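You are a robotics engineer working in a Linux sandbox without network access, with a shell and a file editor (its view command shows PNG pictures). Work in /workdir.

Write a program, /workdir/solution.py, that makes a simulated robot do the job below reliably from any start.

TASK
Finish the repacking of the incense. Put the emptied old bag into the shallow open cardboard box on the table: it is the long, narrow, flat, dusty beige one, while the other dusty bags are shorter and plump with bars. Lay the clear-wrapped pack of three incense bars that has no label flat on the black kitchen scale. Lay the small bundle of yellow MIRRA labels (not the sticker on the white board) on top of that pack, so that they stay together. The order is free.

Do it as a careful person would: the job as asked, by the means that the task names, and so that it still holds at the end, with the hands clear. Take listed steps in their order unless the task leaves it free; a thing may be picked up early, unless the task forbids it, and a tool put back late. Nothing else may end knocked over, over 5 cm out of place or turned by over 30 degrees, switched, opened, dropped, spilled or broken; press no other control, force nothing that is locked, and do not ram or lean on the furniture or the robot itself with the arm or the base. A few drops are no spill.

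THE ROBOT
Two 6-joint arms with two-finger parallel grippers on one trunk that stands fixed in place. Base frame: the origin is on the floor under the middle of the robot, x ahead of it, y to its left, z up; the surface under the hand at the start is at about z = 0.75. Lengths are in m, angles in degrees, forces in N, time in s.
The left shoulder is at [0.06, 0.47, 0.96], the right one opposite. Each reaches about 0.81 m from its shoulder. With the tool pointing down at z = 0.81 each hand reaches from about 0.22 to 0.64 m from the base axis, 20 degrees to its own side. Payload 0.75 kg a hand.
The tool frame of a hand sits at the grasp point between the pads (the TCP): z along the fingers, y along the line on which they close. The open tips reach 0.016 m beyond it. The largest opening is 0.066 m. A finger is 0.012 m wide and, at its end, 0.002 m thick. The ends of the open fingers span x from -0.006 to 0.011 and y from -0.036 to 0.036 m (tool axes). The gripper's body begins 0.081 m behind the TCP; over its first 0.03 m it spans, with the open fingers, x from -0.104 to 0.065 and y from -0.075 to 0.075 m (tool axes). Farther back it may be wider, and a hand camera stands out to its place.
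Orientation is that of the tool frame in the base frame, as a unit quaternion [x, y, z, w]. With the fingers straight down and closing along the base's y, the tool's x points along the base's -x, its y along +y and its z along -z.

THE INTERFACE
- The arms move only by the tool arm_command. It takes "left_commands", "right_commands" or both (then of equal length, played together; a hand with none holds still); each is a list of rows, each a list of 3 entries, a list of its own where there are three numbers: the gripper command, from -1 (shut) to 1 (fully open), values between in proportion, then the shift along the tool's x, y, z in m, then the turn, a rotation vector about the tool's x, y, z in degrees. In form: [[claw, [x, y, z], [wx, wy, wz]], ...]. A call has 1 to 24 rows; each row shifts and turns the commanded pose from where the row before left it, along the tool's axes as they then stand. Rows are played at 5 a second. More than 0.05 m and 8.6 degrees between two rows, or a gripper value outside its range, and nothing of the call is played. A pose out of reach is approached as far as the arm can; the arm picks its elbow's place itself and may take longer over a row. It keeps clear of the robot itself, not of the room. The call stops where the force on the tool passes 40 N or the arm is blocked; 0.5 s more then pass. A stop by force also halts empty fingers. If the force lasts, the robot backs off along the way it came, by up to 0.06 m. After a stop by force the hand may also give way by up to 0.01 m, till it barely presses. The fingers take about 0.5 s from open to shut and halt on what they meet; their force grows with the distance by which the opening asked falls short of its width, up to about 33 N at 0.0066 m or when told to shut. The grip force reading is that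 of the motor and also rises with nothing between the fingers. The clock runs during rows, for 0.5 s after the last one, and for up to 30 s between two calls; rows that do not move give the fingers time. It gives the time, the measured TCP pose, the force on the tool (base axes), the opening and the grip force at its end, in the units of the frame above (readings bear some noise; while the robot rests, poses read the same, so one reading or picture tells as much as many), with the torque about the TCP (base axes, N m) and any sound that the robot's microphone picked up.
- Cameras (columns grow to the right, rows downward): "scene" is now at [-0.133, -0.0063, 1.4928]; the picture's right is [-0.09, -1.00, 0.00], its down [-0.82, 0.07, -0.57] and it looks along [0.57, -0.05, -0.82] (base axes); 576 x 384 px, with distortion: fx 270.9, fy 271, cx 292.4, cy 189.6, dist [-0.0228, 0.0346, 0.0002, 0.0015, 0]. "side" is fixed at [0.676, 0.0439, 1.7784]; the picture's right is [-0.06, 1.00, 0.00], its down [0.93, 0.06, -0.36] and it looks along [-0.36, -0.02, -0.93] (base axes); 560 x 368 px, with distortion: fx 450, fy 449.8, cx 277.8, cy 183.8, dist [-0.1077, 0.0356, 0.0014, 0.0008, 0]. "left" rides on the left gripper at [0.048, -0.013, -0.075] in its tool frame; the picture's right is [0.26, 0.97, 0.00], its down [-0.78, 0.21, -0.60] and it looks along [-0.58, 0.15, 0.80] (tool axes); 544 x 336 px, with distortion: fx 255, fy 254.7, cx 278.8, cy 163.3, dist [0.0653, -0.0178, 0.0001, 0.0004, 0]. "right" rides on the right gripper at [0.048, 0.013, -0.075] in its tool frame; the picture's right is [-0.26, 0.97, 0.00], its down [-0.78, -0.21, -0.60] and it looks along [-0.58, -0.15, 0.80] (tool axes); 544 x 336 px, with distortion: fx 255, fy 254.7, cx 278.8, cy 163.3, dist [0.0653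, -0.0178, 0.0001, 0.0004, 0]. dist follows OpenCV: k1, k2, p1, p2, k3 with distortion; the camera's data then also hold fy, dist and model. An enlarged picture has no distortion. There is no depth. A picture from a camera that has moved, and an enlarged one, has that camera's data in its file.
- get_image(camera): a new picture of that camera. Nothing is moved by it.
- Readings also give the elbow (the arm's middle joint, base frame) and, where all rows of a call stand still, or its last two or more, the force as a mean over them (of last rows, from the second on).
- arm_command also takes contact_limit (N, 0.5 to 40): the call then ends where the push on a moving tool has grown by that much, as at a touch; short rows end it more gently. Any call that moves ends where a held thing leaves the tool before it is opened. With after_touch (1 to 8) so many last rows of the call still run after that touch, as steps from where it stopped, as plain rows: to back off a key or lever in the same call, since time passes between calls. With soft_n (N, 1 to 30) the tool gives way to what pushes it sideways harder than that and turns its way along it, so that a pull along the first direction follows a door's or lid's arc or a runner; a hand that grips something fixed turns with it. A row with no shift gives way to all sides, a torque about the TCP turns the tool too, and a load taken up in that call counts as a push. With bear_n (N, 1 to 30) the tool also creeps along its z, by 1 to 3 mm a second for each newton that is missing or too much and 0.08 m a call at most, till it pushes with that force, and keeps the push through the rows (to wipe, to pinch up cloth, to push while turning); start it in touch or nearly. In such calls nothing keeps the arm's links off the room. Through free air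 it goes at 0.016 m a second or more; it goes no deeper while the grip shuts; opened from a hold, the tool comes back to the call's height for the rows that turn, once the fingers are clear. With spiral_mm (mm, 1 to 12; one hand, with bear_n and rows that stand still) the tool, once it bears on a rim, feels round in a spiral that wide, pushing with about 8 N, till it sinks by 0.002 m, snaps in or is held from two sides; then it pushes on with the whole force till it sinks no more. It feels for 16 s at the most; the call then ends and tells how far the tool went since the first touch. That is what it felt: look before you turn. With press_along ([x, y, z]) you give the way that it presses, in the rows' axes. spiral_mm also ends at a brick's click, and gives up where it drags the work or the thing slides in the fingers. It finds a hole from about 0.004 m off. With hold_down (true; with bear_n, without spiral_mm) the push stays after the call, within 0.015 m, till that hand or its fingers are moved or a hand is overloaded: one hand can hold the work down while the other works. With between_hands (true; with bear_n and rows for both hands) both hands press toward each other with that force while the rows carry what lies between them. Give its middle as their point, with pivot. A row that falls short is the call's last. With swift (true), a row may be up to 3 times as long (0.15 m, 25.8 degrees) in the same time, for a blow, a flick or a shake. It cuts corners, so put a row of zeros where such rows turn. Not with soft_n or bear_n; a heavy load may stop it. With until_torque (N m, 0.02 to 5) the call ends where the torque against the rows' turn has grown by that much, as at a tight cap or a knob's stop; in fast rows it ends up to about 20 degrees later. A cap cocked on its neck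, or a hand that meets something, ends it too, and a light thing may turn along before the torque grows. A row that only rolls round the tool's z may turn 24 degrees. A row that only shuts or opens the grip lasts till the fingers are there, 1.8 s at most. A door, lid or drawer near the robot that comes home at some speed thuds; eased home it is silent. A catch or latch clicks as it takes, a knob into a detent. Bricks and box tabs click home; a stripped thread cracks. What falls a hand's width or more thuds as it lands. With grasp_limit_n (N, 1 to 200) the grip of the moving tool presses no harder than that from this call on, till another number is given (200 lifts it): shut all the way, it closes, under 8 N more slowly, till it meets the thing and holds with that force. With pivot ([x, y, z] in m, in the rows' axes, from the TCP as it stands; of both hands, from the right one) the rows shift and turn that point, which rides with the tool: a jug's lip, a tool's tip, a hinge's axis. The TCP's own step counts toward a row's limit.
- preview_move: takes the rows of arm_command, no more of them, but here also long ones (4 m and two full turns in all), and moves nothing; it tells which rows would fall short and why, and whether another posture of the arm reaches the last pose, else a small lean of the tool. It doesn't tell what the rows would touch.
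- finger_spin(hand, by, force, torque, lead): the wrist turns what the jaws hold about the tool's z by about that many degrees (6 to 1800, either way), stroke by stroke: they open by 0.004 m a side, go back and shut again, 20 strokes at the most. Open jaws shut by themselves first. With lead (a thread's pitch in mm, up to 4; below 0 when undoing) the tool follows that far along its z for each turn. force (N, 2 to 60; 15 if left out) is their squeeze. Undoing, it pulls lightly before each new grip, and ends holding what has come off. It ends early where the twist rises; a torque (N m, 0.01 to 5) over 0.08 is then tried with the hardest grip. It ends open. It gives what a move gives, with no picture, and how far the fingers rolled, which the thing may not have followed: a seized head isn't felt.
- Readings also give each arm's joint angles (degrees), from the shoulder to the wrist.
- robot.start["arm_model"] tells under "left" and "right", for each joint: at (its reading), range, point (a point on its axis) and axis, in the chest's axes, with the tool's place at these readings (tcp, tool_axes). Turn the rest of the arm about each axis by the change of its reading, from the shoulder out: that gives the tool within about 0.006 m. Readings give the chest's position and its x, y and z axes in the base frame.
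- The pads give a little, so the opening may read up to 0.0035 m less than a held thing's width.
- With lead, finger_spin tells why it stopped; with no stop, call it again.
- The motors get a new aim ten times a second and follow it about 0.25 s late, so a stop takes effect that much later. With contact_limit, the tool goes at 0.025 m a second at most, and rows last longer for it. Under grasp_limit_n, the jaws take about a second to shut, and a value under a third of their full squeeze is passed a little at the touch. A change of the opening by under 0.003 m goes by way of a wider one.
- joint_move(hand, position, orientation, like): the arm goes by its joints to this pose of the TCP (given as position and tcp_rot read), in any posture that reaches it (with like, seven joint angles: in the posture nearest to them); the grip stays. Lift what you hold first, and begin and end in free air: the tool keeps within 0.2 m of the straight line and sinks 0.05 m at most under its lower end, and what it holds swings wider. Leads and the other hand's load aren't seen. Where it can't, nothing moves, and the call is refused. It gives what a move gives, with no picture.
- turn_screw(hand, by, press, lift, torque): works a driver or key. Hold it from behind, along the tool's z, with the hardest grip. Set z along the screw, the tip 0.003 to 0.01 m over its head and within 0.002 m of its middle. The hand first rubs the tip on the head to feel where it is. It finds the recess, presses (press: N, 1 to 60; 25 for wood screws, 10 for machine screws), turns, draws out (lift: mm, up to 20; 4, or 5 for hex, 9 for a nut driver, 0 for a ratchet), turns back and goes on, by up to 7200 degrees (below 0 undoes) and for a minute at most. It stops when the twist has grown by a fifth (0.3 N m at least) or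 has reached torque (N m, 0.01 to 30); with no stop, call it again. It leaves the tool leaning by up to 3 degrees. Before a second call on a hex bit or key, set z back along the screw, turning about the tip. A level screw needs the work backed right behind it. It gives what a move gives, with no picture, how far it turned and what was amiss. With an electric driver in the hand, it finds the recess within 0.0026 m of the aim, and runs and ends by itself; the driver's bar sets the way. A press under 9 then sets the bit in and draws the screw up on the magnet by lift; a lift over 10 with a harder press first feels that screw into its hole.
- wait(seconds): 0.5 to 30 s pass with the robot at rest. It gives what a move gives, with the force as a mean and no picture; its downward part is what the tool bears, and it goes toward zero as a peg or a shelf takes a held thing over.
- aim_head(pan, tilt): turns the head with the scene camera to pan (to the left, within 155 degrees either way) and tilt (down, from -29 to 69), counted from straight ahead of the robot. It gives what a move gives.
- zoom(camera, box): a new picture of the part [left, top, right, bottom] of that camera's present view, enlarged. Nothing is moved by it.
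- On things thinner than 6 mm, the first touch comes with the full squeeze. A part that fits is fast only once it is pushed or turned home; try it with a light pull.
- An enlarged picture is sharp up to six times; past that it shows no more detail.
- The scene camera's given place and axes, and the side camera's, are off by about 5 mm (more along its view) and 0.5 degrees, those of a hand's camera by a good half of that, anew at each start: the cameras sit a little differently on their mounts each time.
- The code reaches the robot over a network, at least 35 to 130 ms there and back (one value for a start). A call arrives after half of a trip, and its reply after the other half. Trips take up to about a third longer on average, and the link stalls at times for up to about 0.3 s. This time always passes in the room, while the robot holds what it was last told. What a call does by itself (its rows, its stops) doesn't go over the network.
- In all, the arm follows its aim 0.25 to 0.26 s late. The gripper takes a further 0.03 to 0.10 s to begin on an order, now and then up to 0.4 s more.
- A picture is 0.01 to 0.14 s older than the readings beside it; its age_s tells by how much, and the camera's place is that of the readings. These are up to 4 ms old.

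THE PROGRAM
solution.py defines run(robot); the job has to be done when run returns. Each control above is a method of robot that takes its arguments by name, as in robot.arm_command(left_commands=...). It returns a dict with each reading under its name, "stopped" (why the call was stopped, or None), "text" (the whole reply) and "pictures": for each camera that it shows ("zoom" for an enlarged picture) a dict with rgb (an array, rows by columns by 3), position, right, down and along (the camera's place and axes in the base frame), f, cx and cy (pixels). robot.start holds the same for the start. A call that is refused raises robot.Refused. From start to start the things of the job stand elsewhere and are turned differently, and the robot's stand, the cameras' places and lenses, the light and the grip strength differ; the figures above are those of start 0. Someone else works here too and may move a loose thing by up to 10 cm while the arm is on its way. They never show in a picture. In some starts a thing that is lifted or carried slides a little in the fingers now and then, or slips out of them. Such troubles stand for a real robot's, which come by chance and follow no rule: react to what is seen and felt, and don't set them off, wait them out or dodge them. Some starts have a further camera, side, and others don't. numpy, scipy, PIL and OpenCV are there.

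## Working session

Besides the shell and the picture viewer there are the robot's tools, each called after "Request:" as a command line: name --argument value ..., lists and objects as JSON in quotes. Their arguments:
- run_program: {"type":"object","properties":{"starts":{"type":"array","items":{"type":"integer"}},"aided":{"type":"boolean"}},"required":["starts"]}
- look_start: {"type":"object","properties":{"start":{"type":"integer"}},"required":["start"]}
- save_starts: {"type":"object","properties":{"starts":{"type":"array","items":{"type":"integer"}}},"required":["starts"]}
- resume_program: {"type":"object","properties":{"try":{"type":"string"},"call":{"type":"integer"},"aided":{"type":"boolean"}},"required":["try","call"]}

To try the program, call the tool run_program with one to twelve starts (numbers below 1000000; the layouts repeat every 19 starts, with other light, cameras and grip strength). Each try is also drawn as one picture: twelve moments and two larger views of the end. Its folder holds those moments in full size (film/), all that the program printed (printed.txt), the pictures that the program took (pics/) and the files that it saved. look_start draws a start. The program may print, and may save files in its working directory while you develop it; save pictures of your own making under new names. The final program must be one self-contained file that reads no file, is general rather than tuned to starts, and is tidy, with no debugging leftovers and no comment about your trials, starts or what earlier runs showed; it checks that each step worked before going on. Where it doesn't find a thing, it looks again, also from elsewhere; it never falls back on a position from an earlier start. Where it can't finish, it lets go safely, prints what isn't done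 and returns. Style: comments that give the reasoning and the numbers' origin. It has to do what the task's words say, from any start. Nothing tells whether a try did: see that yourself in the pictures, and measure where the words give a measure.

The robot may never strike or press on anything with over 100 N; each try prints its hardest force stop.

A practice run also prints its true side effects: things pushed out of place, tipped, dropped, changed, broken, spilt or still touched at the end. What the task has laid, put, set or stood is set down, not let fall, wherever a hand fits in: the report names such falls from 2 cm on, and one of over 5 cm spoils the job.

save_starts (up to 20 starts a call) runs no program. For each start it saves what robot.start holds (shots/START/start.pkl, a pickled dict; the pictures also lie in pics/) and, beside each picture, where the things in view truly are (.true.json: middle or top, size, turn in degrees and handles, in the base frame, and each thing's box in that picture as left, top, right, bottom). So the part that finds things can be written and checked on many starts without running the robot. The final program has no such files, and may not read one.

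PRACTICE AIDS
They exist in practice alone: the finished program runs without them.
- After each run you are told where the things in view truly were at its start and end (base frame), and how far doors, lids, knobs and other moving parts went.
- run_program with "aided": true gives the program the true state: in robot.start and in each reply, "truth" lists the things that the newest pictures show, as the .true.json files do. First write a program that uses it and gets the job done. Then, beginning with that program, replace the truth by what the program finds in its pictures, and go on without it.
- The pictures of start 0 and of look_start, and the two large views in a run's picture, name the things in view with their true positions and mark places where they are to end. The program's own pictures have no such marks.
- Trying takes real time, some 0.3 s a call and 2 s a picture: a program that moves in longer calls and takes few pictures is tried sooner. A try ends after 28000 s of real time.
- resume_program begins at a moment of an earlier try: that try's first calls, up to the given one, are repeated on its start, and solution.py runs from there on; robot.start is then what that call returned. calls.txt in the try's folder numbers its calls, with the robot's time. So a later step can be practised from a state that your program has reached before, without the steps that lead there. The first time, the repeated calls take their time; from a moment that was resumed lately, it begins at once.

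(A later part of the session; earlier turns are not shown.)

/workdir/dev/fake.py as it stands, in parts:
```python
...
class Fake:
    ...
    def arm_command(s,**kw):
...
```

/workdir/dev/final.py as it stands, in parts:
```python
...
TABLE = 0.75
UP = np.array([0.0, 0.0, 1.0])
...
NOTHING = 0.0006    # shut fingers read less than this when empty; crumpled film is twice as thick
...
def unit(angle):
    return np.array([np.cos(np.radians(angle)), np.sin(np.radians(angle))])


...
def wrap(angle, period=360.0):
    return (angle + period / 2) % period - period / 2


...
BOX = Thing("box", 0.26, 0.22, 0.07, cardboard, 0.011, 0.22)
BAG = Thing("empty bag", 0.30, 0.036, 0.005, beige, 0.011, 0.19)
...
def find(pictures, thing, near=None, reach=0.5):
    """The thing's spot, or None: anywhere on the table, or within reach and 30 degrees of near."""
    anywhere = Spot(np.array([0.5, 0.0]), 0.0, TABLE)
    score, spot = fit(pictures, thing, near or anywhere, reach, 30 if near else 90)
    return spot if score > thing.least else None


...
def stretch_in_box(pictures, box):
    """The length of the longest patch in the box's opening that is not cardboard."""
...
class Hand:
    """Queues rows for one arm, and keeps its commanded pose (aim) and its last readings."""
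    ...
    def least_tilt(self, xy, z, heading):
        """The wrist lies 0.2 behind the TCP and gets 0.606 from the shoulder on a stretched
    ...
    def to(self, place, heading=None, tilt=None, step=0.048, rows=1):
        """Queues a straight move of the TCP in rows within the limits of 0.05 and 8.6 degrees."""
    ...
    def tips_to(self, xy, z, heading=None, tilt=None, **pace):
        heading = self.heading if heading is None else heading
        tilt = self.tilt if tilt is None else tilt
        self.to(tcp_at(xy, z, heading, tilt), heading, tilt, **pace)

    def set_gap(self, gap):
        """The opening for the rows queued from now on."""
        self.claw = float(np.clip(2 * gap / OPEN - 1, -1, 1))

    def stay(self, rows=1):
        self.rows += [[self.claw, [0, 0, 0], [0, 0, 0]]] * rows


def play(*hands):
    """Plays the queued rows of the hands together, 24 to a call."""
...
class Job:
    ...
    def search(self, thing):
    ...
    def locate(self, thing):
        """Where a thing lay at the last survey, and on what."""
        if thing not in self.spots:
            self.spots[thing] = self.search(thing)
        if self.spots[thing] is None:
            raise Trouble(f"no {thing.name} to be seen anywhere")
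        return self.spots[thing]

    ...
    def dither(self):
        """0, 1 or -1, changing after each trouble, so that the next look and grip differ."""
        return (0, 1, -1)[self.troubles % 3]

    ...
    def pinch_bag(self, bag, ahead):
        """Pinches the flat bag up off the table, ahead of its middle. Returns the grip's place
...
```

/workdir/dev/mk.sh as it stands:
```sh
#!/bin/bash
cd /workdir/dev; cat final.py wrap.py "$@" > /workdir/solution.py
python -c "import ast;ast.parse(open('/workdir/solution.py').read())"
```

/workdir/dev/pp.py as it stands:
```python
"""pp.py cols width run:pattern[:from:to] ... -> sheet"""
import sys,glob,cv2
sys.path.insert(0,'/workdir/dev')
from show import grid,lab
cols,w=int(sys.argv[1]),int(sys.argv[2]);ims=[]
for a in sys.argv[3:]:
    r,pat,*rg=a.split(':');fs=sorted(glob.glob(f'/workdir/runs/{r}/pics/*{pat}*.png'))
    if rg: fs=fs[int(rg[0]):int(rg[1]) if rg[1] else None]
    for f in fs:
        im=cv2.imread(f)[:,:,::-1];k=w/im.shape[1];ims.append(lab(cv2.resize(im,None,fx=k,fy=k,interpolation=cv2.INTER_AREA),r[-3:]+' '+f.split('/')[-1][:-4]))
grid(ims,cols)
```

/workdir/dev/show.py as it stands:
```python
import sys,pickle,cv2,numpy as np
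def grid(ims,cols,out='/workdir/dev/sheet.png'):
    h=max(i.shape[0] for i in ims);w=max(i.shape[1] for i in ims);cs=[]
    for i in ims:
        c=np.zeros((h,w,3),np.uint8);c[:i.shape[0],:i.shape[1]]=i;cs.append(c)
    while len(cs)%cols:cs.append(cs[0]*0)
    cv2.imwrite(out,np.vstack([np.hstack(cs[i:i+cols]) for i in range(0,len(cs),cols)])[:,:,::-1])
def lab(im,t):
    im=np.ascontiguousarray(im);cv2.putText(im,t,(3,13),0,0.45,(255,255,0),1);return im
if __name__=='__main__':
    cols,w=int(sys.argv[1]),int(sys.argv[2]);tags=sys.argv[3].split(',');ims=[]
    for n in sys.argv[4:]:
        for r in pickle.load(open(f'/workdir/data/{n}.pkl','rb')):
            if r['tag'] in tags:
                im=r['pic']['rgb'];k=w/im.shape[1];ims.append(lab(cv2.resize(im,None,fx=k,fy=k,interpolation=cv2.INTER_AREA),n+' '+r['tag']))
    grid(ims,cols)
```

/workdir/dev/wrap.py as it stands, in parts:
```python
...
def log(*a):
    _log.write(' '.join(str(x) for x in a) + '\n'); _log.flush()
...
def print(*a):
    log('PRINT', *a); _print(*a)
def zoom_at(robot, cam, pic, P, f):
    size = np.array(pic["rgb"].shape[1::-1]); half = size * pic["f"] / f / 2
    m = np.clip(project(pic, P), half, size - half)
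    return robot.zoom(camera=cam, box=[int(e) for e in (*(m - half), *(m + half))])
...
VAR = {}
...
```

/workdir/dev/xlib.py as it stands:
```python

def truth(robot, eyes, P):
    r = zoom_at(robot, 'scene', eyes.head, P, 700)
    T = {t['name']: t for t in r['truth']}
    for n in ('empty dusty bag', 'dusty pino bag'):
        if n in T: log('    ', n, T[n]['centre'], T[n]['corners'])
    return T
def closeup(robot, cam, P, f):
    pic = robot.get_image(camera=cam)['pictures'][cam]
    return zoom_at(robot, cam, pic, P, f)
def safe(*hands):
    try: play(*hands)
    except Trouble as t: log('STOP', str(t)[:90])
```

View /workdir/dev/sheet.png

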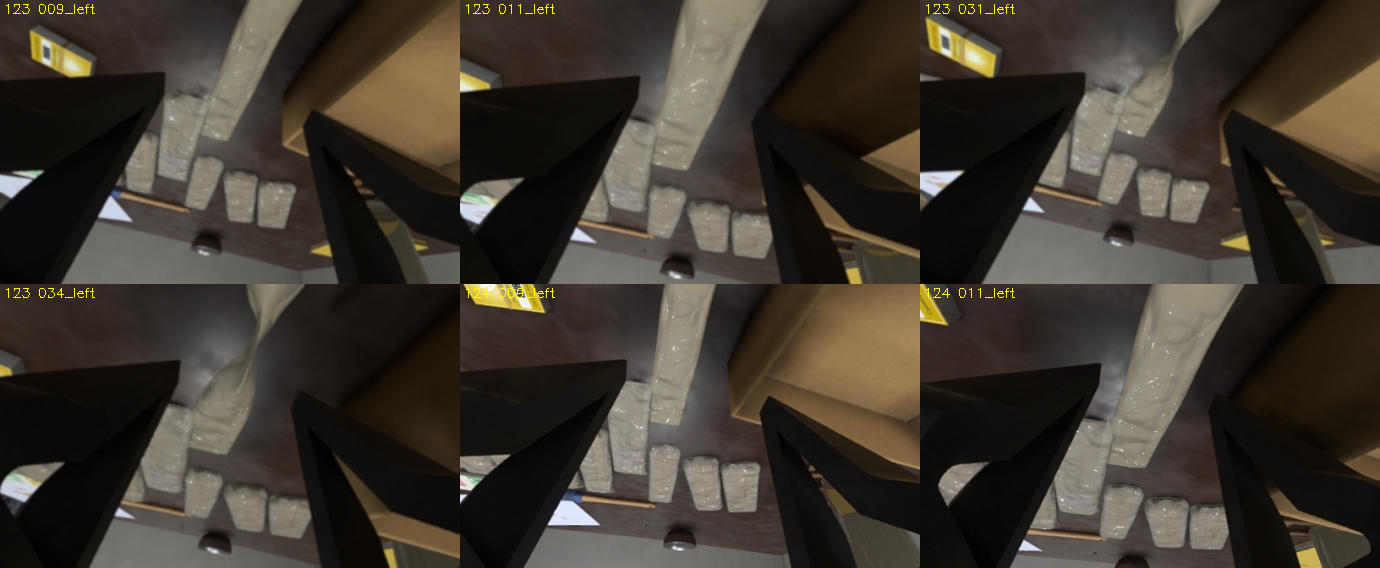

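```bash
cd /workdir; sed -n 8,18p runs/025_start123/calls.txt | tr '\n' ';'; echo; sed -n 8,18p runs/025_start127/calls.txt | tr '\n' ';'; echo
python - <<'E'
import glob,re
for f in sorted(glob.glob('/workdir/runs/02[0-5]_start*/log.txt')):
    L=[l for l in open(f) if l.startswith('l t=')]
    out=[]
    for a,b in zip(L,L[1:]):
        g=lambda l:float(re.search(r'gap=([\d.]+)',l)[1]);t=lambda l:float(re.search(r't=([\d.]+)',l)[1])
        if g(a)>0.05 and g(b)<0.045 and g(a)<0.06: out.append((round(t(b)-t(a),1),g(b)))
    print(f.split('/')[-2],out,sum('stopped' in l for l in L))
E
cat > dev/x3.py <<'E'

def run(robot):
    L = Hand(robot, 'left'); L.claw = 0.054 / 0.033 - 1
    def call(rows, **k):
        r = robot.arm_command(left_commands=rows, **k); log(r['text'][:r['text'].find('right_position')].replace('\n', ' | ')); return r
    up = lambda d: (L.axes.T @ (d * UP)).tolist()
    call([[L.claw, up(0.016), [0, 0, 0]]])
    call([[-1, [0, 0, 0], [0, 0, 0]]])
    pic = robot.get_image(camera='left')
    closeup(robot, 'scene', L.place, 1500); closeup(robot, 'side', L.place, 1800)
    for k in range(4): call([[-1, up(0.012), [0, 0, 0]]])
    robot.get_image(camera='left')
E
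cd dev; cat final.py wrap.py xlib.py x3.py > ../solution.py
```

```text
8 7.4 s get_image;9 8.6 s arm_command;10 8.7 s get_image;11 10.1 s arm_command;12 10.9 s arm_command;13 12.5 s arm_command;14 13.7 s arm_command;15 14.5 s arm_command;16 15.3 s arm_command;17 16.1 s arm_command;18 19.3 s arm_command;
8 7.8 s get_image;9 9.1 s arm_command;10 9.3 s get_image;11 10.8 s arm_command;12 11.5 s arm_command;13 17.3 s arm_command;14 18.8 s arm_command;15 20.2 s arm_command;16 21.6 s arm_command;17 23.0 s arm_command;18 24.4 s arm_command;
020_start107 [(1.5, 0.0326), (1.5, 0.0016)] 0
020_start110 [(1.1, 0.0015)] 0
021_start104 [(1.5, 0.0016)] 0
021_start105 [(1.8, 0.0017)] 0
021_start106 [(1.6, 0.0016)] 0
021_start107 [(1.2, 0.033), (1.7, 0.0328), (1.7, 0.0328), (1.7, 0.0328), (1.7, 0.0328), (1.7, 0.0329), (1.6, 0.0017)] 0
022_start100 [(5.8, 0.002)] 0
022_start101 [(1.4, 0.0018)] 0
022_start102 [(1.4, 0.0012)] 12
022_start103 [(1.2, 0.0015), (1.3, 0.0016)] 3
022_start108 [(1.7, 0.0019)] 0
022_start109 [(1.8, 0.0016)] 1
022_start110 [(1.9, 0.0018)] 0
022_start111 [(1.8, 0.0017)] 1
022_start112 [(1.6, 0.0017)] 0
022_start113 [(1.6, 0.0016)] 0
022_start114 [(5.8, 0.002)] 0
022_start115 [(1.4, 0.0016)] 0
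023_start101 [(1.4, 0.0016)] 0
024_start24 [] 0
025_start120 [(5.8, 0.002)] 0
025_start121 [(1.9, 0.0017)] 0
025_start122 [(1.8, 0.0017)] 0
025_start123 [(1.6, 0.0018), (1.0, 0.0435)] 8
025_start124 [(1.6, 0.0016)] 0
025_start125 [(1.4, 0.0016)] 0
025_start126 [(1.3, 0.0014)] 0
025_start127 [(5.8, 0.0021)] 0
025_start128 [(1.5, 0.0015)] 0
```

Request:
resume_program --try "025_start123" --call 12 --aided false

```text
start 123: the program ran to its end; ended at 17 s after 12 calls; force stops 0; side effects: old bag is still touched; picture: runs/026_start123/film.png
truly, at the start (base frame, m): empty dusty bag middle [0.504, 0.066, 0.756]; order box top [0.418, 0.226, 0.756], turned -89.0 degrees; unlabelled incense pack middle [0.375, -0.096, 0.756], turned -2.0 degrees; kitchen scale pan top [0.468, -0.3, 0.768], turned -90.0 degrees; bundle of mirra labels middle [0.622, -0.085, 0.755], turned -9.0 degrees; kitchen scale tare button middle [0.364, -0.355, 0.769], slid to -0.0 (shut 0.0, open 0.002); open order box middle [0.418, 0.226, 0.787], turned -89.0 degrees; label slip middle [0.479, 0.065, 0.751], its own corners [[0.455, 0.074, 0.751], [0.456, 0.053, 0.751], [0.504, 0.057, 0.751], [0.502, 0.077, 0.751]], 100% lying open; kitchen scale middle [0.45, -0.3, 0.759], turned -90.0 degrees; packing tape roll middle [0.387, -0.471, 0.774], turned -90.0 degrees; pino incense bar middle [0.69, 0.055, 0.756], turned -82.0 degrees; sealed bundle of cellophane bags middle [0.404, 0.421, 0.752], its own corners [[0.294, 0.518, 0.753], [0.262, 0.456, 0.753], [0.514, 0.324, 0.752], [0.547, 0.387, 0.753]], 100% lying open; new cellophane bag middle [0.399, 0.427, 0.755]; pino incense bar middle [0.695, 0.039, 0.756], turned -82.0 degrees
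truly, at the end (base frame, m): empty dusty bag middle [0.499, 0.074, 0.777]; order box top [0.414, 0.233, 0.757], turned -87.0 degrees; unlabelled incense pack middle [0.375, -0.096, 0.756], turned -2.0 degrees; kitchen scale pan top [0.468, -0.3, 0.768], turned -90.0 degrees; bundle of mirra labels middle [0.622, -0.085, 0.755], turned -9.0 degrees; label slip middle [0.475, 0.067, 0.788], its own corners [[0.45, 0.072, 0.794], [0.453, 0.059, 0.778], [0.498, 0.07, 0.779], [0.497, 0.075, 0.799]], 62% lying open; pino incense bar middle [0.674, 0.059, 0.756], turned -85.0 degrees; pino incense bar middle [0.677, 0.044, 0.756], turned -86.0 degrees; dusty pino bag middle [0.688, 0.051, 0.757]; open order box middle [0.414, 0.233, 0.788], turned -87.0 degrees; pino label slip middle [0.729, 0.056, 0.762], its own corners [[0.704, 0.071, 0.763], [0.706, 0.037, 0.762], [0.754, 0.041, 0.762], [0.752, 0.074, 0.763]], 100% lying open; rosa incense bar middle [0.787, 0.014, 0.756], turned -84.0 degrees; canela incense bar middle [0.79, 0.123, 0.756], turned -79.0 degrees; canela incense bar middle [0.795, 0.109, 0.756], turned -79.0 degrees; rosa incense bar middle [0.791, 0.0, 0.756], turned -84.0 degrees; dusty canela bag middle [0.805, 0.119, 0.757]
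truly, parts that move: kitchen scale tare button slides from 0 (shut) to 2 (open) mm: -0 at the start, -0 to -0 on the way, -0 at the end
```

```bash
cd /workdir; grep -v "^l t" runs/026_start123/log.txt | cut -c1-330; python dev/pp.py 2 560 026_start123:zoom 026_start123:left:1:3; ls runs/026_start123/pics | grep png | tr '\n' ' '
```

```text
time: 11.7 | left_position: [0.5235, 0.0755, 0.769] | left_tcp_rot: [-0.009, 0.991, -0.003, 0.132] | left_contact_force: [3.5, -2.7, 0.5] | left_torque: [-0.23, -0.14, -0.04] | left_finger_gap: 0.0534 | left_grasp_force: 0.0 | left_joint angles: [43.8, 58.8, 0.0, 51.3, -12.0, 59.3, 49.9] | left_elbow: [0.2656, 0.2695, 1.0633] | 
time: 13.1 | left_position: [0.5212, 0.0768, 0.7684] | left_tcp_rot: [-0.009, 0.992, 0.0, 0.126] | left_contact_force: [-3.9, 3.5, 0.2] | left_mean force: [-2.73, 2.75, 0.22] | left_torque: [-0.14, -0.27, -0.08] | left_finger_gap: 0.0014 | left_grasp_force: 33.0 | left_joint angles: [43.8, 58.8, 0.0, 51.2, -11.6, 60.0, 49.7] | l
time: 14.3 | left_position: [0.5187, 0.0794, 0.7683] | left_tcp_rot: [-0.008, 0.993, 0.007, 0.12] | left_contact_force: [-3.5, 1.6, -4.5] | left_torque: [-0.21, -0.23, -0.07] | left_finger_gap: 0.0014 | left_grasp_force: 33.2 | left_joint angles: [43.8, 58.8, 0.0, 51.1, -11.5, 61.3, 49.4] | left_elbow: [0.2681, 0.2721, 1.0629] |
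time: 15.1 | left_position: [0.516, 0.0818, 0.7698] | left_tcp_rot: [-0.009, 0.993, 0.014, 0.113] | left_contact_force: [0.2, -0.5, -7.6] | left_torque: [-0.17, -0.28, -0.05] | left_finger_gap: 0.0014 | left_grasp_force: 32.7 | left_joint angles: [43.8, 58.6, 0.0, 51.0, -11.4, 62.6, 49.2] | left_elbow: [0.2694, 0.2715, 1.0653] |
time: 15.8 | left_position: [0.5163, 0.0814, 0.7818] | left_tcp_rot: [-0.009, 0.993, 0.014, 0.113] | left_contact_force: [1.1, -1.0, -8.6] | left_torque: [-0.17, -0.29, -0.05] | left_finger_gap: 0.0014 | left_grasp_force: 32.7 | left_joint angles: [43.8, 57.6, 0.0, 50.6, -11.3, 63.9, 48.9] | left_elbow: [0.266, 0.2735, 1.0689] |
time: 16.7 | left_position: [0.5178, 0.0798, 0.7944] | left_tcp_rot: [-0.009, 0.993, 0.014, 0.113] | left_contact_force: [1.6, -0.6, -8.4] | left_torque: [-0.16, -0.25, -0.01] | left_finger_gap: 0.0014 | left_grasp_force: 32.5 | left_joint angles: [43.8, 57.1, 0.0, 49.1, -11.1, 65.9, 48.6] | left_elbow: [0.2651, 0.2753, 1.0742] 
018_left.png 019_scene.png 020_zoom.png 021_side.png 022_zoom.png 027_left.png 
```

View /workdir/dev/sheet.png

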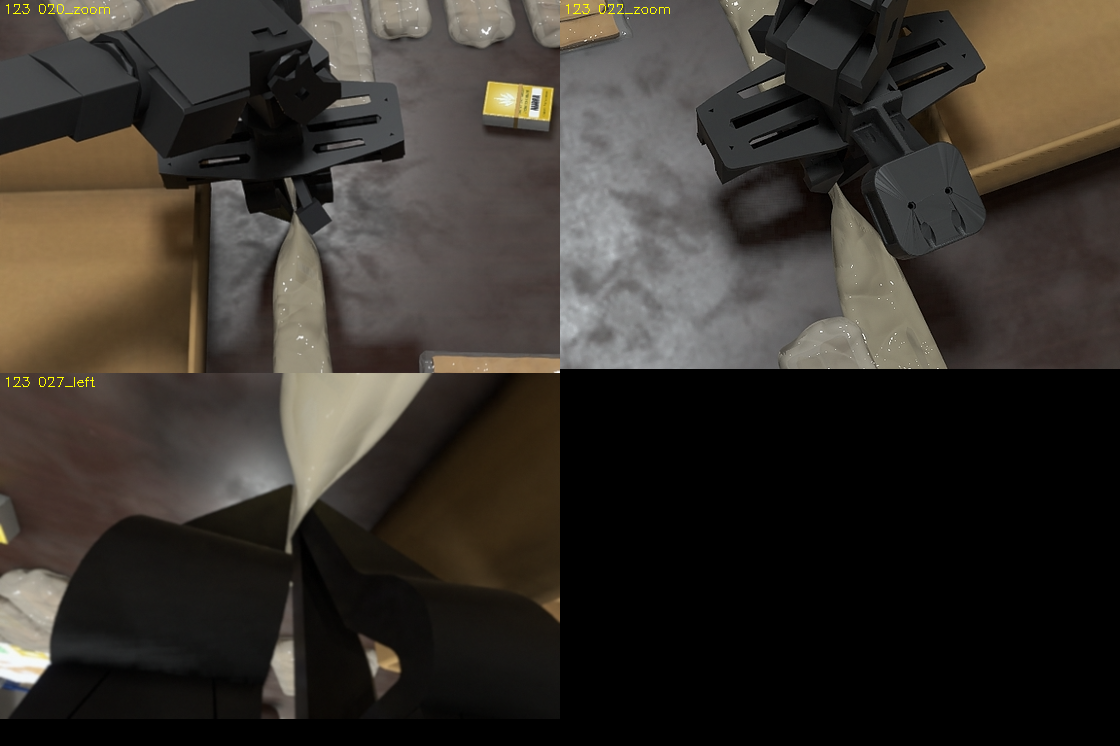

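```bash
cd /workdir/dev; cat > var.py <<'E'

H = 0.925
P = [(-0.035,-0.03,H,15,0),(-0.03,0.05,H,35,0),(0.06,0.07,H,40,18),(0.115,0.11,0.875,42,18)]
WAYS = dict(
 K1=P+[(0.125,0.12,0.815,42,None),(0.17,0.147,0.78,25,None)],
 K2=P+[(0.13,0.115,0.815,35,None),(0.18,0.135,0.78,5,None)])
Job.pack_is_on_scale = Job.labels_are_on_pack = lambda self: True
ATTEMPTS = 3
def setup(robot):
    k = int(os.getcwd().split('start')[-1])
    VAR['name'] = list(WAYS)[k % len(WAYS)]; log('variant', VAR)
def stow_bag(self):
    hand, bag, box = self.left, self.locate(BAG), self.locate(BOX)
    grip, error = self.pinch_bag(bag, 0.028 + 0.007 * self.dither())
    heading, tilt = hand.heading, hand.tilt
    axis = bag.angle + wrap(box.angle - bag.angle, 180)
    side = np.sign((box.xy - bag.xy) @ unit(axis + 90))
    back, inward = -unit(axis), side * unit(axis + 90)
    corner = box.xy + error - 0.123 * back - 0.103 * inward
    def carry(xy, z, turn, dip):
        aim = heading - side * turn
        for spare in range(3, -1, -1):
            hand.tips_to(xy, z, aim, max(min(tilt, 18) if dip is None else tilt + dip, hand.least_tilt(xy, z, aim)), step=0.028)
            try:
                return play(hand)
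            except Trouble:
                if not spare or hand.gap < NOTHING or hand.place[2] < TABLE + 0.04:
                    raise
    hand.to(hand.aim + 0.045 * UP, rows=2)
    carry(grip + 0.025 * unit(heading), TABLE + 0.09, 0, 0)
    for i, j, z, turn, dip in WAYS[VAR['name']]:
        carry(corner + i * back + j * inward, z, turn, dip)
        if z < 0.88: zoom_at(hand.robot, 'scene', self.eyes.head, [*(box.xy + [0.05, -0.02]), 0.8], 950)
    hand.set_gap(0.03)
    hand.stay(2)
    hand.to(hand.aim + 0.11 * UP, rows=3)
    play(hand)
Job.stow_bag = stow_bag
Job.bag_is_in_box = lambda self: stretch_in_box(self.pictures, self.locate(BOX)) > 0.1
E
./mk.sh var.py
```

```text
(no output)
```

Request:
run_program --starts '[120,123,125,127,128,129,130,133]' --aided true

```text
start 120: the program ran to its end; ended at 36 s after 31 calls; force stops 0; side effects: none; picture: runs/027_start120/film.png
truly, at the start (base frame, m): empty dusty bag middle [0.504, 0.066, 0.756]; order box top [0.418, 0.226, 0.756], turned -89.0 degrees; unlabelled incense pack middle [0.384, -0.078, 0.756], turned 66.0 degrees; kitchen scale pan top [0.468, -0.3, 0.768], turned -90.0 degrees; bundle of mirra labels middle [0.561, -0.073, 0.755], turned -55.0 degrees; open order box middle [0.418, 0.226, 0.787], turned -89.0 degrees; label slip middle [0.479, 0.065, 0.751], its own corners [[0.455, 0.074, 0.751], [0.456, 0.053, 0.751], [0.504, 0.057, 0.751], [0.502, 0.077, 0.751]], 100% lying open; kitchen scale tare button middle [0.364, -0.355, 0.769], slid to -0.0 (shut 0.0, open 0.002); kitchen scale middle [0.45, -0.3, 0.759], turned -90.0 degrees; sealed bundle of cellophane bags middle [0.404, 0.421, 0.752], its own corners [[0.294, 0.518, 0.753], [0.262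, 0.456, 0.753], [0.514, 0.324, 0.752], [0.547, 0.387, 0.753]], 100% lying open; new cellophane bag middle [0.399, 0.427, 0.755]; packing tape roll middle [0.387, -0.471, 0.774], turned -90.0 degrees; pino incense bar middle [0.69, 0.055, 0.756], turned -82.0 degrees; pino incense bar middle [0.695, 0.039, 0.756], turned -82.0 degrees; dusty pino bag middle [0.705, 0.049, 0.757]
truly, at the end (base frame, m): empty dusty bag middle [0.354, 0.256, 0.781]; order box top [0.41, 0.23, 0.756], turned -88.0 degrees; unlabelled incense pack middle [0.384, -0.078, 0.756], turned 66.0 degrees; kitchen scale pan top [0.468, -0.3, 0.768], turned -90.0 degrees; bundle of mirra labels middle [0.561, -0.073, 0.755], turned -55.0 degrees; packing tape roll middle [0.387, -0.471, 0.774], turned -90.0 degrees; label slip middle [0.302, 0.312, 0.782], its own corners [[0.305, 0.325, 0.76], [0.289, 0.312, 0.76], [0.3, 0.299, 0.805], [0.316, 0.312, 0.804]], 46% lying open; kitchen scale tare button middle [0.364, -0.355, 0.769], slid to -0.0 (shut 0.0, open 0.002); new cellophane bag middle [0.399, 0.427, 0.755]; sealed bundle of cellophane bags middle [0.404, 0.421, 0.752], its own corners [[0.294, 0.518, 0.753], [0.262, 0.456, 0.753], [0.514, 0.325, 0.752], [0.547, 0.387, 0.753]], 100% lying open; crumpled empty bag middle [0.398, 0.552, 0.762]; crumpled empty bag middle [0.459, 0.482, 0.757]; kitchen scale middle [0.45, -0.3, 0.759], turned -90.0 degrees; open order box middle [0.41, 0.229, 0.787], turned -88.0 degrees; mobile phone middle [0.525, -0.565, 0.754], turned -82.0 degrees; new cellophane bag middle [0.438, -0.675, 0.75]
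truly, parts that move: kitchen scale tare button slides from 0 (shut) to 2 (open) mm: -0 at the start, -0 to -0 on the way, -0 at the end
All three steps are done.

start 123: the program ran to its end; ended at 53 s after 51 calls; force stops 5, the hardest at 40 N; side effects: none; picture: runs/027_start123/film.png
truly, at the start (base frame, m): empty dusty bag middle [0.504, 0.066, 0.756]; order box top [0.418, 0.226, 0.756], turned -89.0 degrees; unlabelled incense pack middle [0.375, -0.096, 0.756], turned -2.0 degrees; kitchen scale pan top [0.468, -0.3, 0.768], turned -90.0 degrees; bundle of mirra labels middle [0.622, -0.085, 0.755], turned -9.0 degrees; kitchen scale tare button middle [0.364, -0.355, 0.769], slid to -0.0 (shut 0.0, open 0.002); open order box middle [0.418, 0.226, 0.787], turned -89.0 degrees; label slip middle [0.479, 0.065, 0.751], its own corners [[0.455, 0.074, 0.751], [0.456, 0.053, 0.751], [0.504, 0.057, 0.751], [0.502, 0.077, 0.751]], 100% lying open; kitchen scale middle [0.45, -0.3, 0.759], turned -90.0 degrees; packing tape roll middle [0.387, -0.471, 0.774], turned -90.0 degrees; pino incense bar middle [0.69, 0.055, 0.756], turned -82.0 degrees; sealed bundle of cellophane bags middle [0.404, 0.421, 0.752], its own corners [[0.294, 0.518, 0.753], [0.262, 0.456, 0.753], [0.514, 0.324, 0.752], [0.547, 0.387, 0.753]], 100% lying open; new cellophane bag middle [0.399, 0.427, 0.755]; pino incense bar middle [0.695, 0.039, 0.756], turned -82.0 degrees
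truly, at the end (base frame, m): empty dusty bag middle [0.509, 0.078, 0.762]; order box top [0.415, 0.233, 0.757], turned -87.0 degrees; unlabelled incense pack middle [0.375, -0.096, 0.756], turned -2.0 degrees; kitchen scale pan top [0.468, -0.3, 0.768], turned -90.0 degrees; bundle of mirra labels middle [0.622, -0.085, 0.755], turned -9.0 degrees; packing tape roll middle [0.387, -0.471, 0.774], turned -90.0 degrees; kitchen scale tare button middle [0.364, -0.355, 0.769], slid to -0.0 (shut 0.0, open 0.002); new cellophane bag middle [0.398, 0.429, 0.755]; sealed bundle of cellophane bags middle [0.404, 0.421, 0.752], its own corners [[0.294, 0.518, 0.753], [0.262, 0.456, 0.753], [0.514, 0.325, 0.752], [0.547, 0.387, 0.753]], 100% lying open; crumpled empty bag middle [0.398, 0.552, 0.762]; crumpled empty bag middle [0.459, 0.482, 0.757]; kitchen scale middle [0.45, -0.3, 0.759], turned -90.0 degrees; open order box middle [0.415, 0.232, 0.788], turned -87.0 degrees; mobile phone middle [0.525, -0.565, 0.754], turned -82.0 degrees; new cellophane bag middle [0.438, -0.675, 0.75]
truly, parts that move: kitchen scale tare button slides from 0 (shut) to 2 (open) mm: -0 at the start, -0 to -0 on the way, -0 at the end
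Trouble in putting the empty bag into the box: stopped in row 4 (left hand): the force on the tool passed its limit at 40 N (the readings are from after the stop); the commanded pose is now the measured one
Trouble in putting the empty bag into the box: no empty bag to be seen from the hand
Trouble in putting the empty bag into the box: no empty bag to be seen from the hand
Not done: putting the empty bag into the box.

start 125: the program ran to its end; ended at 49 s after 48 calls; force stops 1, the hardest at 40 N; side effects: none; picture: runs/027_start125/film.png
truly, at the start (base frame, m): empty dusty bag middle [0.504, 0.066, 0.756]; order box top [0.418, 0.226, 0.756], turned -89.0 degrees; unlabelled incense pack middle [0.404, -0.146, 0.756], turned 92.0 degrees; kitchen scale pan top [0.468, -0.3, 0.768], turned -90.0 degrees; bundle of mirra labels middle [0.457, -0.076, 0.755], turned 95.0 degrees; kitchen scale tare button middle [0.364, -0.355, 0.769], slid to -0.0 (shut 0.0, open 0.002); kitchen scale middle [0.45, -0.3, 0.759], turned -90.0 degrees; open order box middle [0.418, 0.226, 0.787], turned -89.0 degrees; label slip middle [0.479, 0.065, 0.751], its own corners [[0.455, 0.074, 0.751], [0.456, 0.053, 0.751], [0.504, 0.057, 0.751], [0.502, 0.077, 0.751]], 100% lying open; packing tape roll middle [0.387, -0.471, 0.774], turned -90.0 degrees
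truly, at the end (base frame, m): empty dusty bag middle [0.347, 0.266, 0.789]; order box top [0.415, 0.233, 0.757], turned -87.0 degrees; unlabelled incense pack middle [0.404, -0.146, 0.756], turned 92.0 degrees; kitchen scale pan top [0.468, -0.3, 0.768], turned -90.0 degrees; bundle of mirra labels middle [0.457, -0.076, 0.755], turned 95.0 degrees; packing tape roll middle [0.387, -0.471, 0.774], turned -90.0 degrees; label slip middle [0.295, 0.314, 0.785], its own corners [[0.295, 0.328, 0.763], [0.291, 0.308, 0.76], [0.295, 0.3, 0.807], [0.303, 0.319, 0.809]], 23% lying open; kitchen scale tare button middle [0.364, -0.355, 0.769], slid to -0.0 (shut 0.0, open 0.002); new cellophane bag middle [0.399, 0.43, 0.755]; sealed bundle of cellophane bags middle [0.404, 0.421, 0.752], its own corners [[0.294, 0.518, 0.753], [0.262, 0.456, 0.753], [0.514, 0.325, 0.752], [0.547, 0.387, 0.753]], 100% lying open; crumpled empty bag middle [0.398, 0.552, 0.762]; crumpled empty bag middle [0.459, 0.482, 0.756]; kitchen scale middle [0.45, -0.3, 0.759], turned -90.0 degrees; open order box middle [0.415, 0.233, 0.788], turned -87.0 degrees; mobile phone middle [0.525, -0.565, 0.754], turned -82.0 degrees; new cellophane bag middle [0.438, -0.675, 0.75]
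truly, parts that move: kitchen scale tare button slides from 0 (shut) to 2 (open) mm: -0 at the start, -0 to -0 on the way, -0 at the end
Trouble in putting the empty bag into the box: stopped in row 2 (left hand): the force on the tool passed its limit at 40 N (the readings are from after the stop); the commanded pose is now the measured one
All three steps are done.

start 127: the program ran to its end; ended at 36 s after 32 calls; force stops 0; side effects: none; picture: runs/027_start127/film.png
truly, at the start (base frame, m): empty dusty bag middle [0.504, 0.067, 0.756]; order box top [0.418, 0.226, 0.756], turned -89.0 degrees; unlabelled incense pack middle [0.361, -0.134, 0.756], turned -84.0 degrees; kitchen scale pan top [0.468, -0.3, 0.768], turned -90.0 degrees; bundle of mirra labels middle [0.59, -0.117, 0.755], turned -73.0 degrees; open order box middle [0.418, 0.226, 0.787], turned -89.0 degrees; label slip middle [0.479, 0.065, 0.751], its own corners [[0.455, 0.074, 0.751], [0.456, 0.053, 0.751], [0.504, 0.057, 0.751], [0.502, 0.078, 0.751]], 100% lying open; kitchen scale middle [0.45, -0.3, 0.759], turned -90.0 degrees; kitchen scale tare button middle [0.364, -0.355, 0.769], slid to -0.0 (shut 0.0, open 0.002); sealed bundle of cellophane bags middle [0.404, 0.421, 0.752], its own corners [[0.294, 0.518, 0.753], [0.261, 0.456, 0.753], [0.514, 0.325, 0.752], [0.547, 0.387, 0.753]], 100% lying open; new cellophane bag middle [0.399, 0.427, 0.755]; packing tape roll middle [0.387, -0.471, 0.774], turned -90.0 degrees; pino incense bar middle [0.69, 0.055, 0.756], turned -82.0 degrees; pino incense bar middle [0.695, 0.04, 0.756], turned -82.0 degrees; dusty pino bag middle [0.705, 0.049, 0.757]
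truly, at the end (base frame, m): empty dusty bag middle [0.358, 0.267, 0.787]; order box top [0.417, 0.226, 0.756], turned -89.0 degrees; unlabelled incense pack middle [0.361, -0.134, 0.756], turned -84.0 degrees; kitchen scale pan top [0.468, -0.3, 0.768], turned -90.0 degrees; bundle of mirra labels middle [0.59, -0.117, 0.755], turned -73.0 degrees; packing tape roll middle [0.387, -0.471, 0.774], turned -90.0 degrees; label slip middle [0.299, 0.309, 0.785], its own corners [[0.299, 0.323, 0.763], [0.3, 0.303, 0.76], [0.297, 0.295, 0.807], [0.3, 0.316, 0.811]], 13% lying open; kitchen scale tare button middle [0.364, -0.355, 0.769], slid to -0.0 (shut 0.0, open 0.002); new cellophane bag middle [0.399, 0.427, 0.755]; sealed bundle of cellophane bags middle [0.404, 0.421, 0.752], its own corners [[0.294, 0.518, 0.753], [0.261, 0.456, 0.753], [0.514, 0.325, 0.752], [0.547, 0.387, 0.753]], 100% lying open; crumpled empty bag middle [0.398, 0.553, 0.762]; crumpled empty bag middle [0.459, 0.482, 0.757]; kitchen scale middle [0.45, -0.3, 0.759], turned -90.0 degrees; open order box middle [0.417, 0.226, 0.787], turned -89.0 degrees; mobile phone middle [0.525, -0.565, 0.754], turned -82.0 degrees; new cellophane bag middle [0.438, -0.675, 0.75]
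truly, parts that move: kitchen scale tare button slides from 0 (shut) to 2 (open) mm: -0 at the start, -0 to -0 on the way, -0 at the end
All three steps are done.

start 128: the program ran to its end; ended at 43 s after 43 calls; force stops 1, the hardest at 40 N; side effects: none; picture: runs/027_start128/film.png
truly, at the start (base frame, m): empty dusty bag middle [0.504, 0.066, 0.756]; order box top [0.418, 0.226, 0.756], turned -89.0 degrees; unlabelled incense pack middle [0.45, -0.063, 0.756], turned 171.0 degrees; kitchen scale pan top [0.468, -0.3, 0.768], turned -90.0 degrees; bundle of mirra labels middle [0.584, -0.116, 0.755], turned 140.0 degrees; open order box middle [0.418, 0.226, 0.787], turned -89.0 degrees; label slip middle [0.479, 0.065, 0.751], its own corners [[0.455, 0.074, 0.751], [0.456, 0.053, 0.751], [0.504, 0.057, 0.751], [0.502, 0.077, 0.751]], 100% lying open; sealed bundle of cellophane bags middle [0.404, 0.421, 0.752], its own corners [[0.294, 0.518, 0.753], [0.262, 0.456, 0.753], [0.514, 0.324, 0.752], [0.547, 0.387, 0.753]], 100% lying open; kitchen scale tare button middle [0.364, -0.355, 0.769], slid to -0.0 (shut 0.0, open 0.002); new cellophane bag middle [0.399, 0.427, 0.755]; kitchen scale middle [0.45, -0.3, 0.759], turned -90.0 degrees
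truly, at the end (base frame, m): empty dusty bag middle [0.355, 0.281, 0.796]; order box top [0.416, 0.229, 0.757], turned -88.0 degrees; unlabelled incense pack middle [0.45, -0.063, 0.756], turned 171.0 degrees; kitchen scale pan top [0.468, -0.3, 0.768], turned -90.0 degrees; bundle of mirra labels middle [0.584, -0.116, 0.755], turned 140.0 degrees; packing tape roll middle [0.387, -0.471, 0.774], turned -90.0 degrees; label slip middle [0.304, 0.313, 0.782], its own corners [[0.315, 0.323, 0.761], [0.313, 0.302, 0.761], [0.292, 0.303, 0.804], [0.294, 0.324, 0.804]], 55% lying open; kitchen scale tare button middle [0.364, -0.355, 0.769], slid to -0.0 (shut 0.0, open 0.002); new cellophane bag middle [0.399, 0.427, 0.755]; sealed bundle of cellophane bags middle [0.404, 0.421, 0.752], its own corners [[0.294, 0.518, 0.753], [0.262, 0.456, 0.753], [0.514, 0.325, 0.752], [0.547, 0.387, 0.753]], 100% lying open; crumpled empty bag middle [0.398, 0.552, 0.762]; crumpled empty bag middle [0.459, 0.482, 0.757]; kitchen scale middle [0.45, -0.3, 0.759], turned -90.0 degrees; open order box middle [0.416, 0.229, 0.788], turned -88.0 degrees; mobile phone middle [0.525, -0.565, 0.754], turned -82.0 degrees; new cellophane bag middle [0.438, -0.675, 0.75]
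truly, parts that move: kitchen scale tare button slides from 0 (shut) to 2 (open) mm: -0 at the start, -0 to -0 on the way, -0 at the end
Trouble in putting the empty bag into the box: stopped in row 1 (left hand): the force on the tool passed its limit at 40 N (the readings are from after the stop); the commanded pose is now the measured one
All three steps are done.

start 129: the program ran to its end; ended at 32 s after 32 calls; force stops 0; side effects: none; picture: runs/027_start129/film.png
truly, at the start (base frame, m): empty dusty bag middle [0.554, 0.117, 0.756]; order box top [0.456, 0.272, 0.756], turned -92.0 degrees; unlabelled incense pack middle [0.454, -0.057, 0.756], turned -38.0 degrees; kitchen scale pan top [0.518, -0.25, 0.768], turned -90.0 degrees; bundle of mirra labels middle [0.638, -0.105, 0.755], turned -2.0 degrees; open order box middle [0.456, 0.272, 0.787], turned -92.0 degrees; tape strip middle [0.3, 0.136, 0.75], turned -96.0 degrees; label slip middle [0.529, 0.115, 0.751], its own corners [[0.505, 0.124, 0.751], [0.506, 0.103, 0.751], [0.554, 0.107, 0.751], [0.552, 0.128, 0.751]], 100% lying open; sealed bundle of cellophane bags middle [0.454, 0.471, 0.752], its own corners [[0.344, 0.568, 0.753], [0.311, 0.506, 0.753], [0.564, 0.375, 0.752], [0.597, 0.437, 0.753]], 100% lying open; kitchen scale tare button middle [0.414, -0.305, 0.769], slid to -0.0 (shut 0.0, open 0.002); new cellophane bag middle [0.449, 0.477, 0.755]; kitchen scale middle [0.5, -0.25, 0.759], turned -90.0 degrees; pino incense bar middle [0.74, 0.105, 0.756], turned -82.0 degrees; crumpled empty bag middle [0.509, 0.532, 0.757]
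truly, at the end (base frame, m): empty dusty bag middle [0.427, 0.285, 0.8]; order box top [0.414, 0.286, 0.756], turned -88.0 degrees; unlabelled incense pack middle [0.454, -0.057, 0.756], turned -38.0 degrees; kitchen scale pan top [0.518, -0.25, 0.768], turned -90.0 degrees; bundle of mirra labels middle [0.638, -0.105, 0.755], turned -2.0 degrees; packing tape roll middle [0.437, -0.421, 0.774], turned -90.0 degrees; new cellophane bag middle [0.449, 0.479, 0.755]; sealed bundle of cellophane bags middle [0.454, 0.471, 0.752], its own corners [[0.344, 0.568, 0.753], [0.311, 0.506, 0.753], [0.564, 0.375, 0.753], [0.597, 0.437, 0.753]], 100% lying open; kitchen scale tare button middle [0.414, -0.305, 0.769], slid to -0.0 (shut 0.0, open 0.002); open order box middle [0.414, 0.285, 0.787], turned -88.0 degrees; crumpled empty bag middle [0.448, 0.603, 0.762]; crumpled empty bag middle [0.509, 0.532, 0.757]; label slip middle [0.382, 0.224, 0.764], its own corners [[0.39, 0.2, 0.756], [0.372, 0.2, 0.767], [0.374, 0.248, 0.771], [0.392, 0.248, 0.761]], 100% lying open; new cellophane bag middle [0.488, -0.625, 0.75]; dusty pino bag middle [0.567, 0.261, 0.813]; kitchen scale middle [0.5, -0.25, 0.759], turned -90.0 degrees
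truly, parts that move: kitchen scale tare button slides from 0 (shut) to 2 (open) mm: -0 at the start, -0 to -0 on the way, -0 at the end
All three steps are done.

start 130: the program ran to its end; ended at 30 s after 31 calls; force stops 0; side effects: none; picture: runs/027_start130/film.png
truly, at the start (base frame, m): empty dusty bag middle [0.554, 0.067, 0.756]; order box top [0.468, 0.226, 0.756], turned -89.0 degrees; unlabelled incense pack middle [0.438, -0.093, 0.756], turned -106.0 degrees; kitchen scale pan top [0.518, -0.3, 0.768], turned -90.0 degrees; bundle of mirra labels middle [0.63, -0.118, 0.755], turned -166.0 degrees; tape strip middle [0.3, 0.086, 0.75], turned -96.0 degrees; kitchen scale tare button middle [0.414, -0.355, 0.769], slid to -0.0 (shut 0.0, open 0.002); open order box middle [0.468, 0.226, 0.787], turned -89.0 degrees; kitchen scale middle [0.5, -0.3, 0.759], turned -90.0 degrees; label slip middle [0.529, 0.065, 0.751], its own corners [[0.505, 0.074, 0.751], [0.506, 0.053, 0.751], [0.554, 0.057, 0.751], [0.552, 0.078, 0.751]], 100% lying open; packing tape roll middle [0.437, -0.471, 0.774], turned -90.0 degrees; sealed bundle of cellophane bags middle [0.454, 0.421, 0.752], its own corners [[0.344, 0.518, 0.753], [0.311, 0.456, 0.753], [0.564, 0.325, 0.752], [0.597, 0.387, 0.753]], 100% lying open; new cellophane bag middle [0.449, 0.427, 0.755]
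truly, at the end (base frame, m): empty dusty bag middle [0.487, 0.251, 0.846]; order box top [0.466, 0.23, 0.756], turned -88.0 degrees; unlabelled incense pack middle [0.438, -0.093, 0.756], turned -106.0 degrees; kitchen scale pan top [0.518, -0.3, 0.768], turned -90.0 degrees; bundle of mirra labels middle [0.63, -0.118, 0.755], turned -166.0 degrees; label slip middle [0.397, 0.262, 0.78], its own corners [[0.383, 0.272, 0.761], [0.377, 0.252, 0.767], [0.412, 0.253, 0.799], [0.418, 0.271, 0.793]], 79% lying open; open order box middle [0.466, 0.229, 0.787], turned -88.0 degrees; sealed bundle of cellophane bags middle [0.454, 0.421, 0.752], its own corners [[0.344, 0.518, 0.753], [0.311, 0.456, 0.753], [0.564, 0.325, 0.752], [0.597, 0.387, 0.753]], 100% lying open; new cellophane bag middle [0.449, 0.427, 0.755]; dusty pino bag middle [0.627, 0.186, 0.814]; pino incense bar middle [0.631, 0.182, 0.805], turned -178.0 degrees; pino incense bar middle [0.654, 0.18, 0.805], turned -178.0 degrees; crumpled empty bag middle [0.509, 0.482, 0.757]; tape strip middle [0.3, 0.086, 0.75], turned -96.0 degrees; pino label slip middle [0.664, 0.159, 0.785], its own corners [[0.658, 0.171, 0.811], [0.635, 0.165, 0.786], [0.67, 0.147, 0.759], [0.693, 0.153, 0.784]], 54% lying open; dark brown glass tumbler middle [0.71, 0.375, 0.825], turned -90.0 degrees
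truly, parts that move: kitchen scale tare button slides from 0 (shut) to 2 (open) mm: -0 at the start, -0 to -0 on the way, -0 at the end
All three steps are done.

start 133: the program ran to its end; ended at 31 s after 31 calls; force stops 0; side effects: none; picture: runs/027_start133/film.png
truly, at the start (base frame, m): empty dusty bag middle [0.504, 0.117, 0.756]; order box top [0.418, 0.276, 0.756], turned -89.0 degrees; unlabelled incense pack middle [0.353, -0.04, 0.756], turned 58.0 degrees; kitchen scale pan top [0.468, -0.25, 0.768], turned -90.0 degrees; bundle of mirra labels middle [0.555, -0.006, 0.755], turned 30.0 degrees; open order box middle [0.418, 0.276, 0.787], turned -89.0 degrees; label slip middle [0.479, 0.115, 0.751], its own corners [[0.455, 0.124, 0.751], [0.456, 0.103, 0.751], [0.504, 0.107, 0.751], [0.502, 0.128, 0.751]], 100% lying open; kitchen scale tare button middle [0.364, -0.305, 0.769], slid to -0.0 (shut 0.0, open 0.002); kitchen scale middle [0.45, -0.25, 0.759], turned -90.0 degrees; packing tape roll middle [0.387, -0.421, 0.774], turned -90.0 degrees
truly, at the end (base frame, m): empty dusty bag middle [0.354, 0.318, 0.781]; order box top [0.415, 0.281, 0.756], turned -87.0 degrees; unlabelled incense pack middle [0.353, -0.04, 0.756], turned 58.0 degrees; kitchen scale pan top [0.468, -0.25, 0.768], turned -90.0 degrees; bundle of mirra labels middle [0.555, -0.006, 0.755], turned 30.0 degrees; label slip middle [0.305, 0.366, 0.784], its own corners [[0.319, 0.372, 0.764], [0.304, 0.358, 0.759], [0.291, 0.357, 0.805], [0.308, 0.369, 0.81]], 28% lying open; packing tape roll middle [0.387, -0.421, 0.774], turned -90.0 degrees; new cellophane bag middle [0.399, 0.478, 0.755]; sealed bundle of cellophane bags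 middle [0.404, 0.471, 0.752], its own corners [[0.294, 0.568, 0.753], [0.261, 0.506, 0.753], [0.514, 0.375, 0.752], [0.546, 0.437, 0.753]], 100% lying open; kitchen scale tare button middle [0.364, -0.305, 0.769], slid to -0.0 (shut 0.0, open 0.002); crumpled empty bag middle [0.398, 0.603, 0.762]; crumpled empty bag middle [0.459, 0.532, 0.757]; open order box middle [0.415, 0.28, 0.787], turned -87.0 degrees; new cellophane bag middle [0.438, -0.625, 0.75]; pino incense bar middle [0.488, 0.241, 0.795], turned 40.0 degrees; dusty pino bag middle [0.487, 0.23, 0.799]
truly, parts that move: kitchen scale tare button slides from 0 (shut) to 2 (open) mm: -0 at the start, -0 to -0 on the way, -0 at the end
All three steps are done.
```

```bash
cd /workdir; python dev/ends.py 027 4 380 | sed 's/pack.*| mid/mid/' | cut -c1-160
```

```text
120 K1 t 29.5 mid (178,131,31) top 62 (80,71,23) (105,45,37) (225,210,21) (248,182,8) pino (-165,-87,7) str 0.293
123 K2 t 45.3 mid (37,-55,12) top 35 (-78,-65,1) (-80,-28,26) (172,-31,1) (174,-74,7) pino None str 0.008
125 K2 t 42.9 mid (189,139,39) top 68 (100,91,56) (105,79,24) (239,208,10) (249,173,21) pino None str 0.294
127 K2 t 30.1 mid (181,145,37) top 69 (92,74,34) (97,71,36) (241,209,9) (248,173,53) pino (-161,-78,7) str 0.296
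128 K1 t 36.9 mid (182,157,46) top 79 (87,108,49) (102,88,32) (236,208,49) (249,174,65) pino None str 0.302
129 K2 t 26.0 mid (110,102,50) top 91 (10,103,79) (74,145,65) (160,113,34) (181,12,31) pino (-29,73,63) str 0.231
130 K1 t 24.5 mid (101,124,96) top 136 (-25,116,121) (-12,80,110) (202,156,8) (215,117,20) pino (-36,54,64) str 0.236
133 K2 t 24.9 mid (181,144,31) top 65 (93,81,40) (97,73,28) (222,209,27) (248,188,48) pino (53,49,49) str 0.295
```

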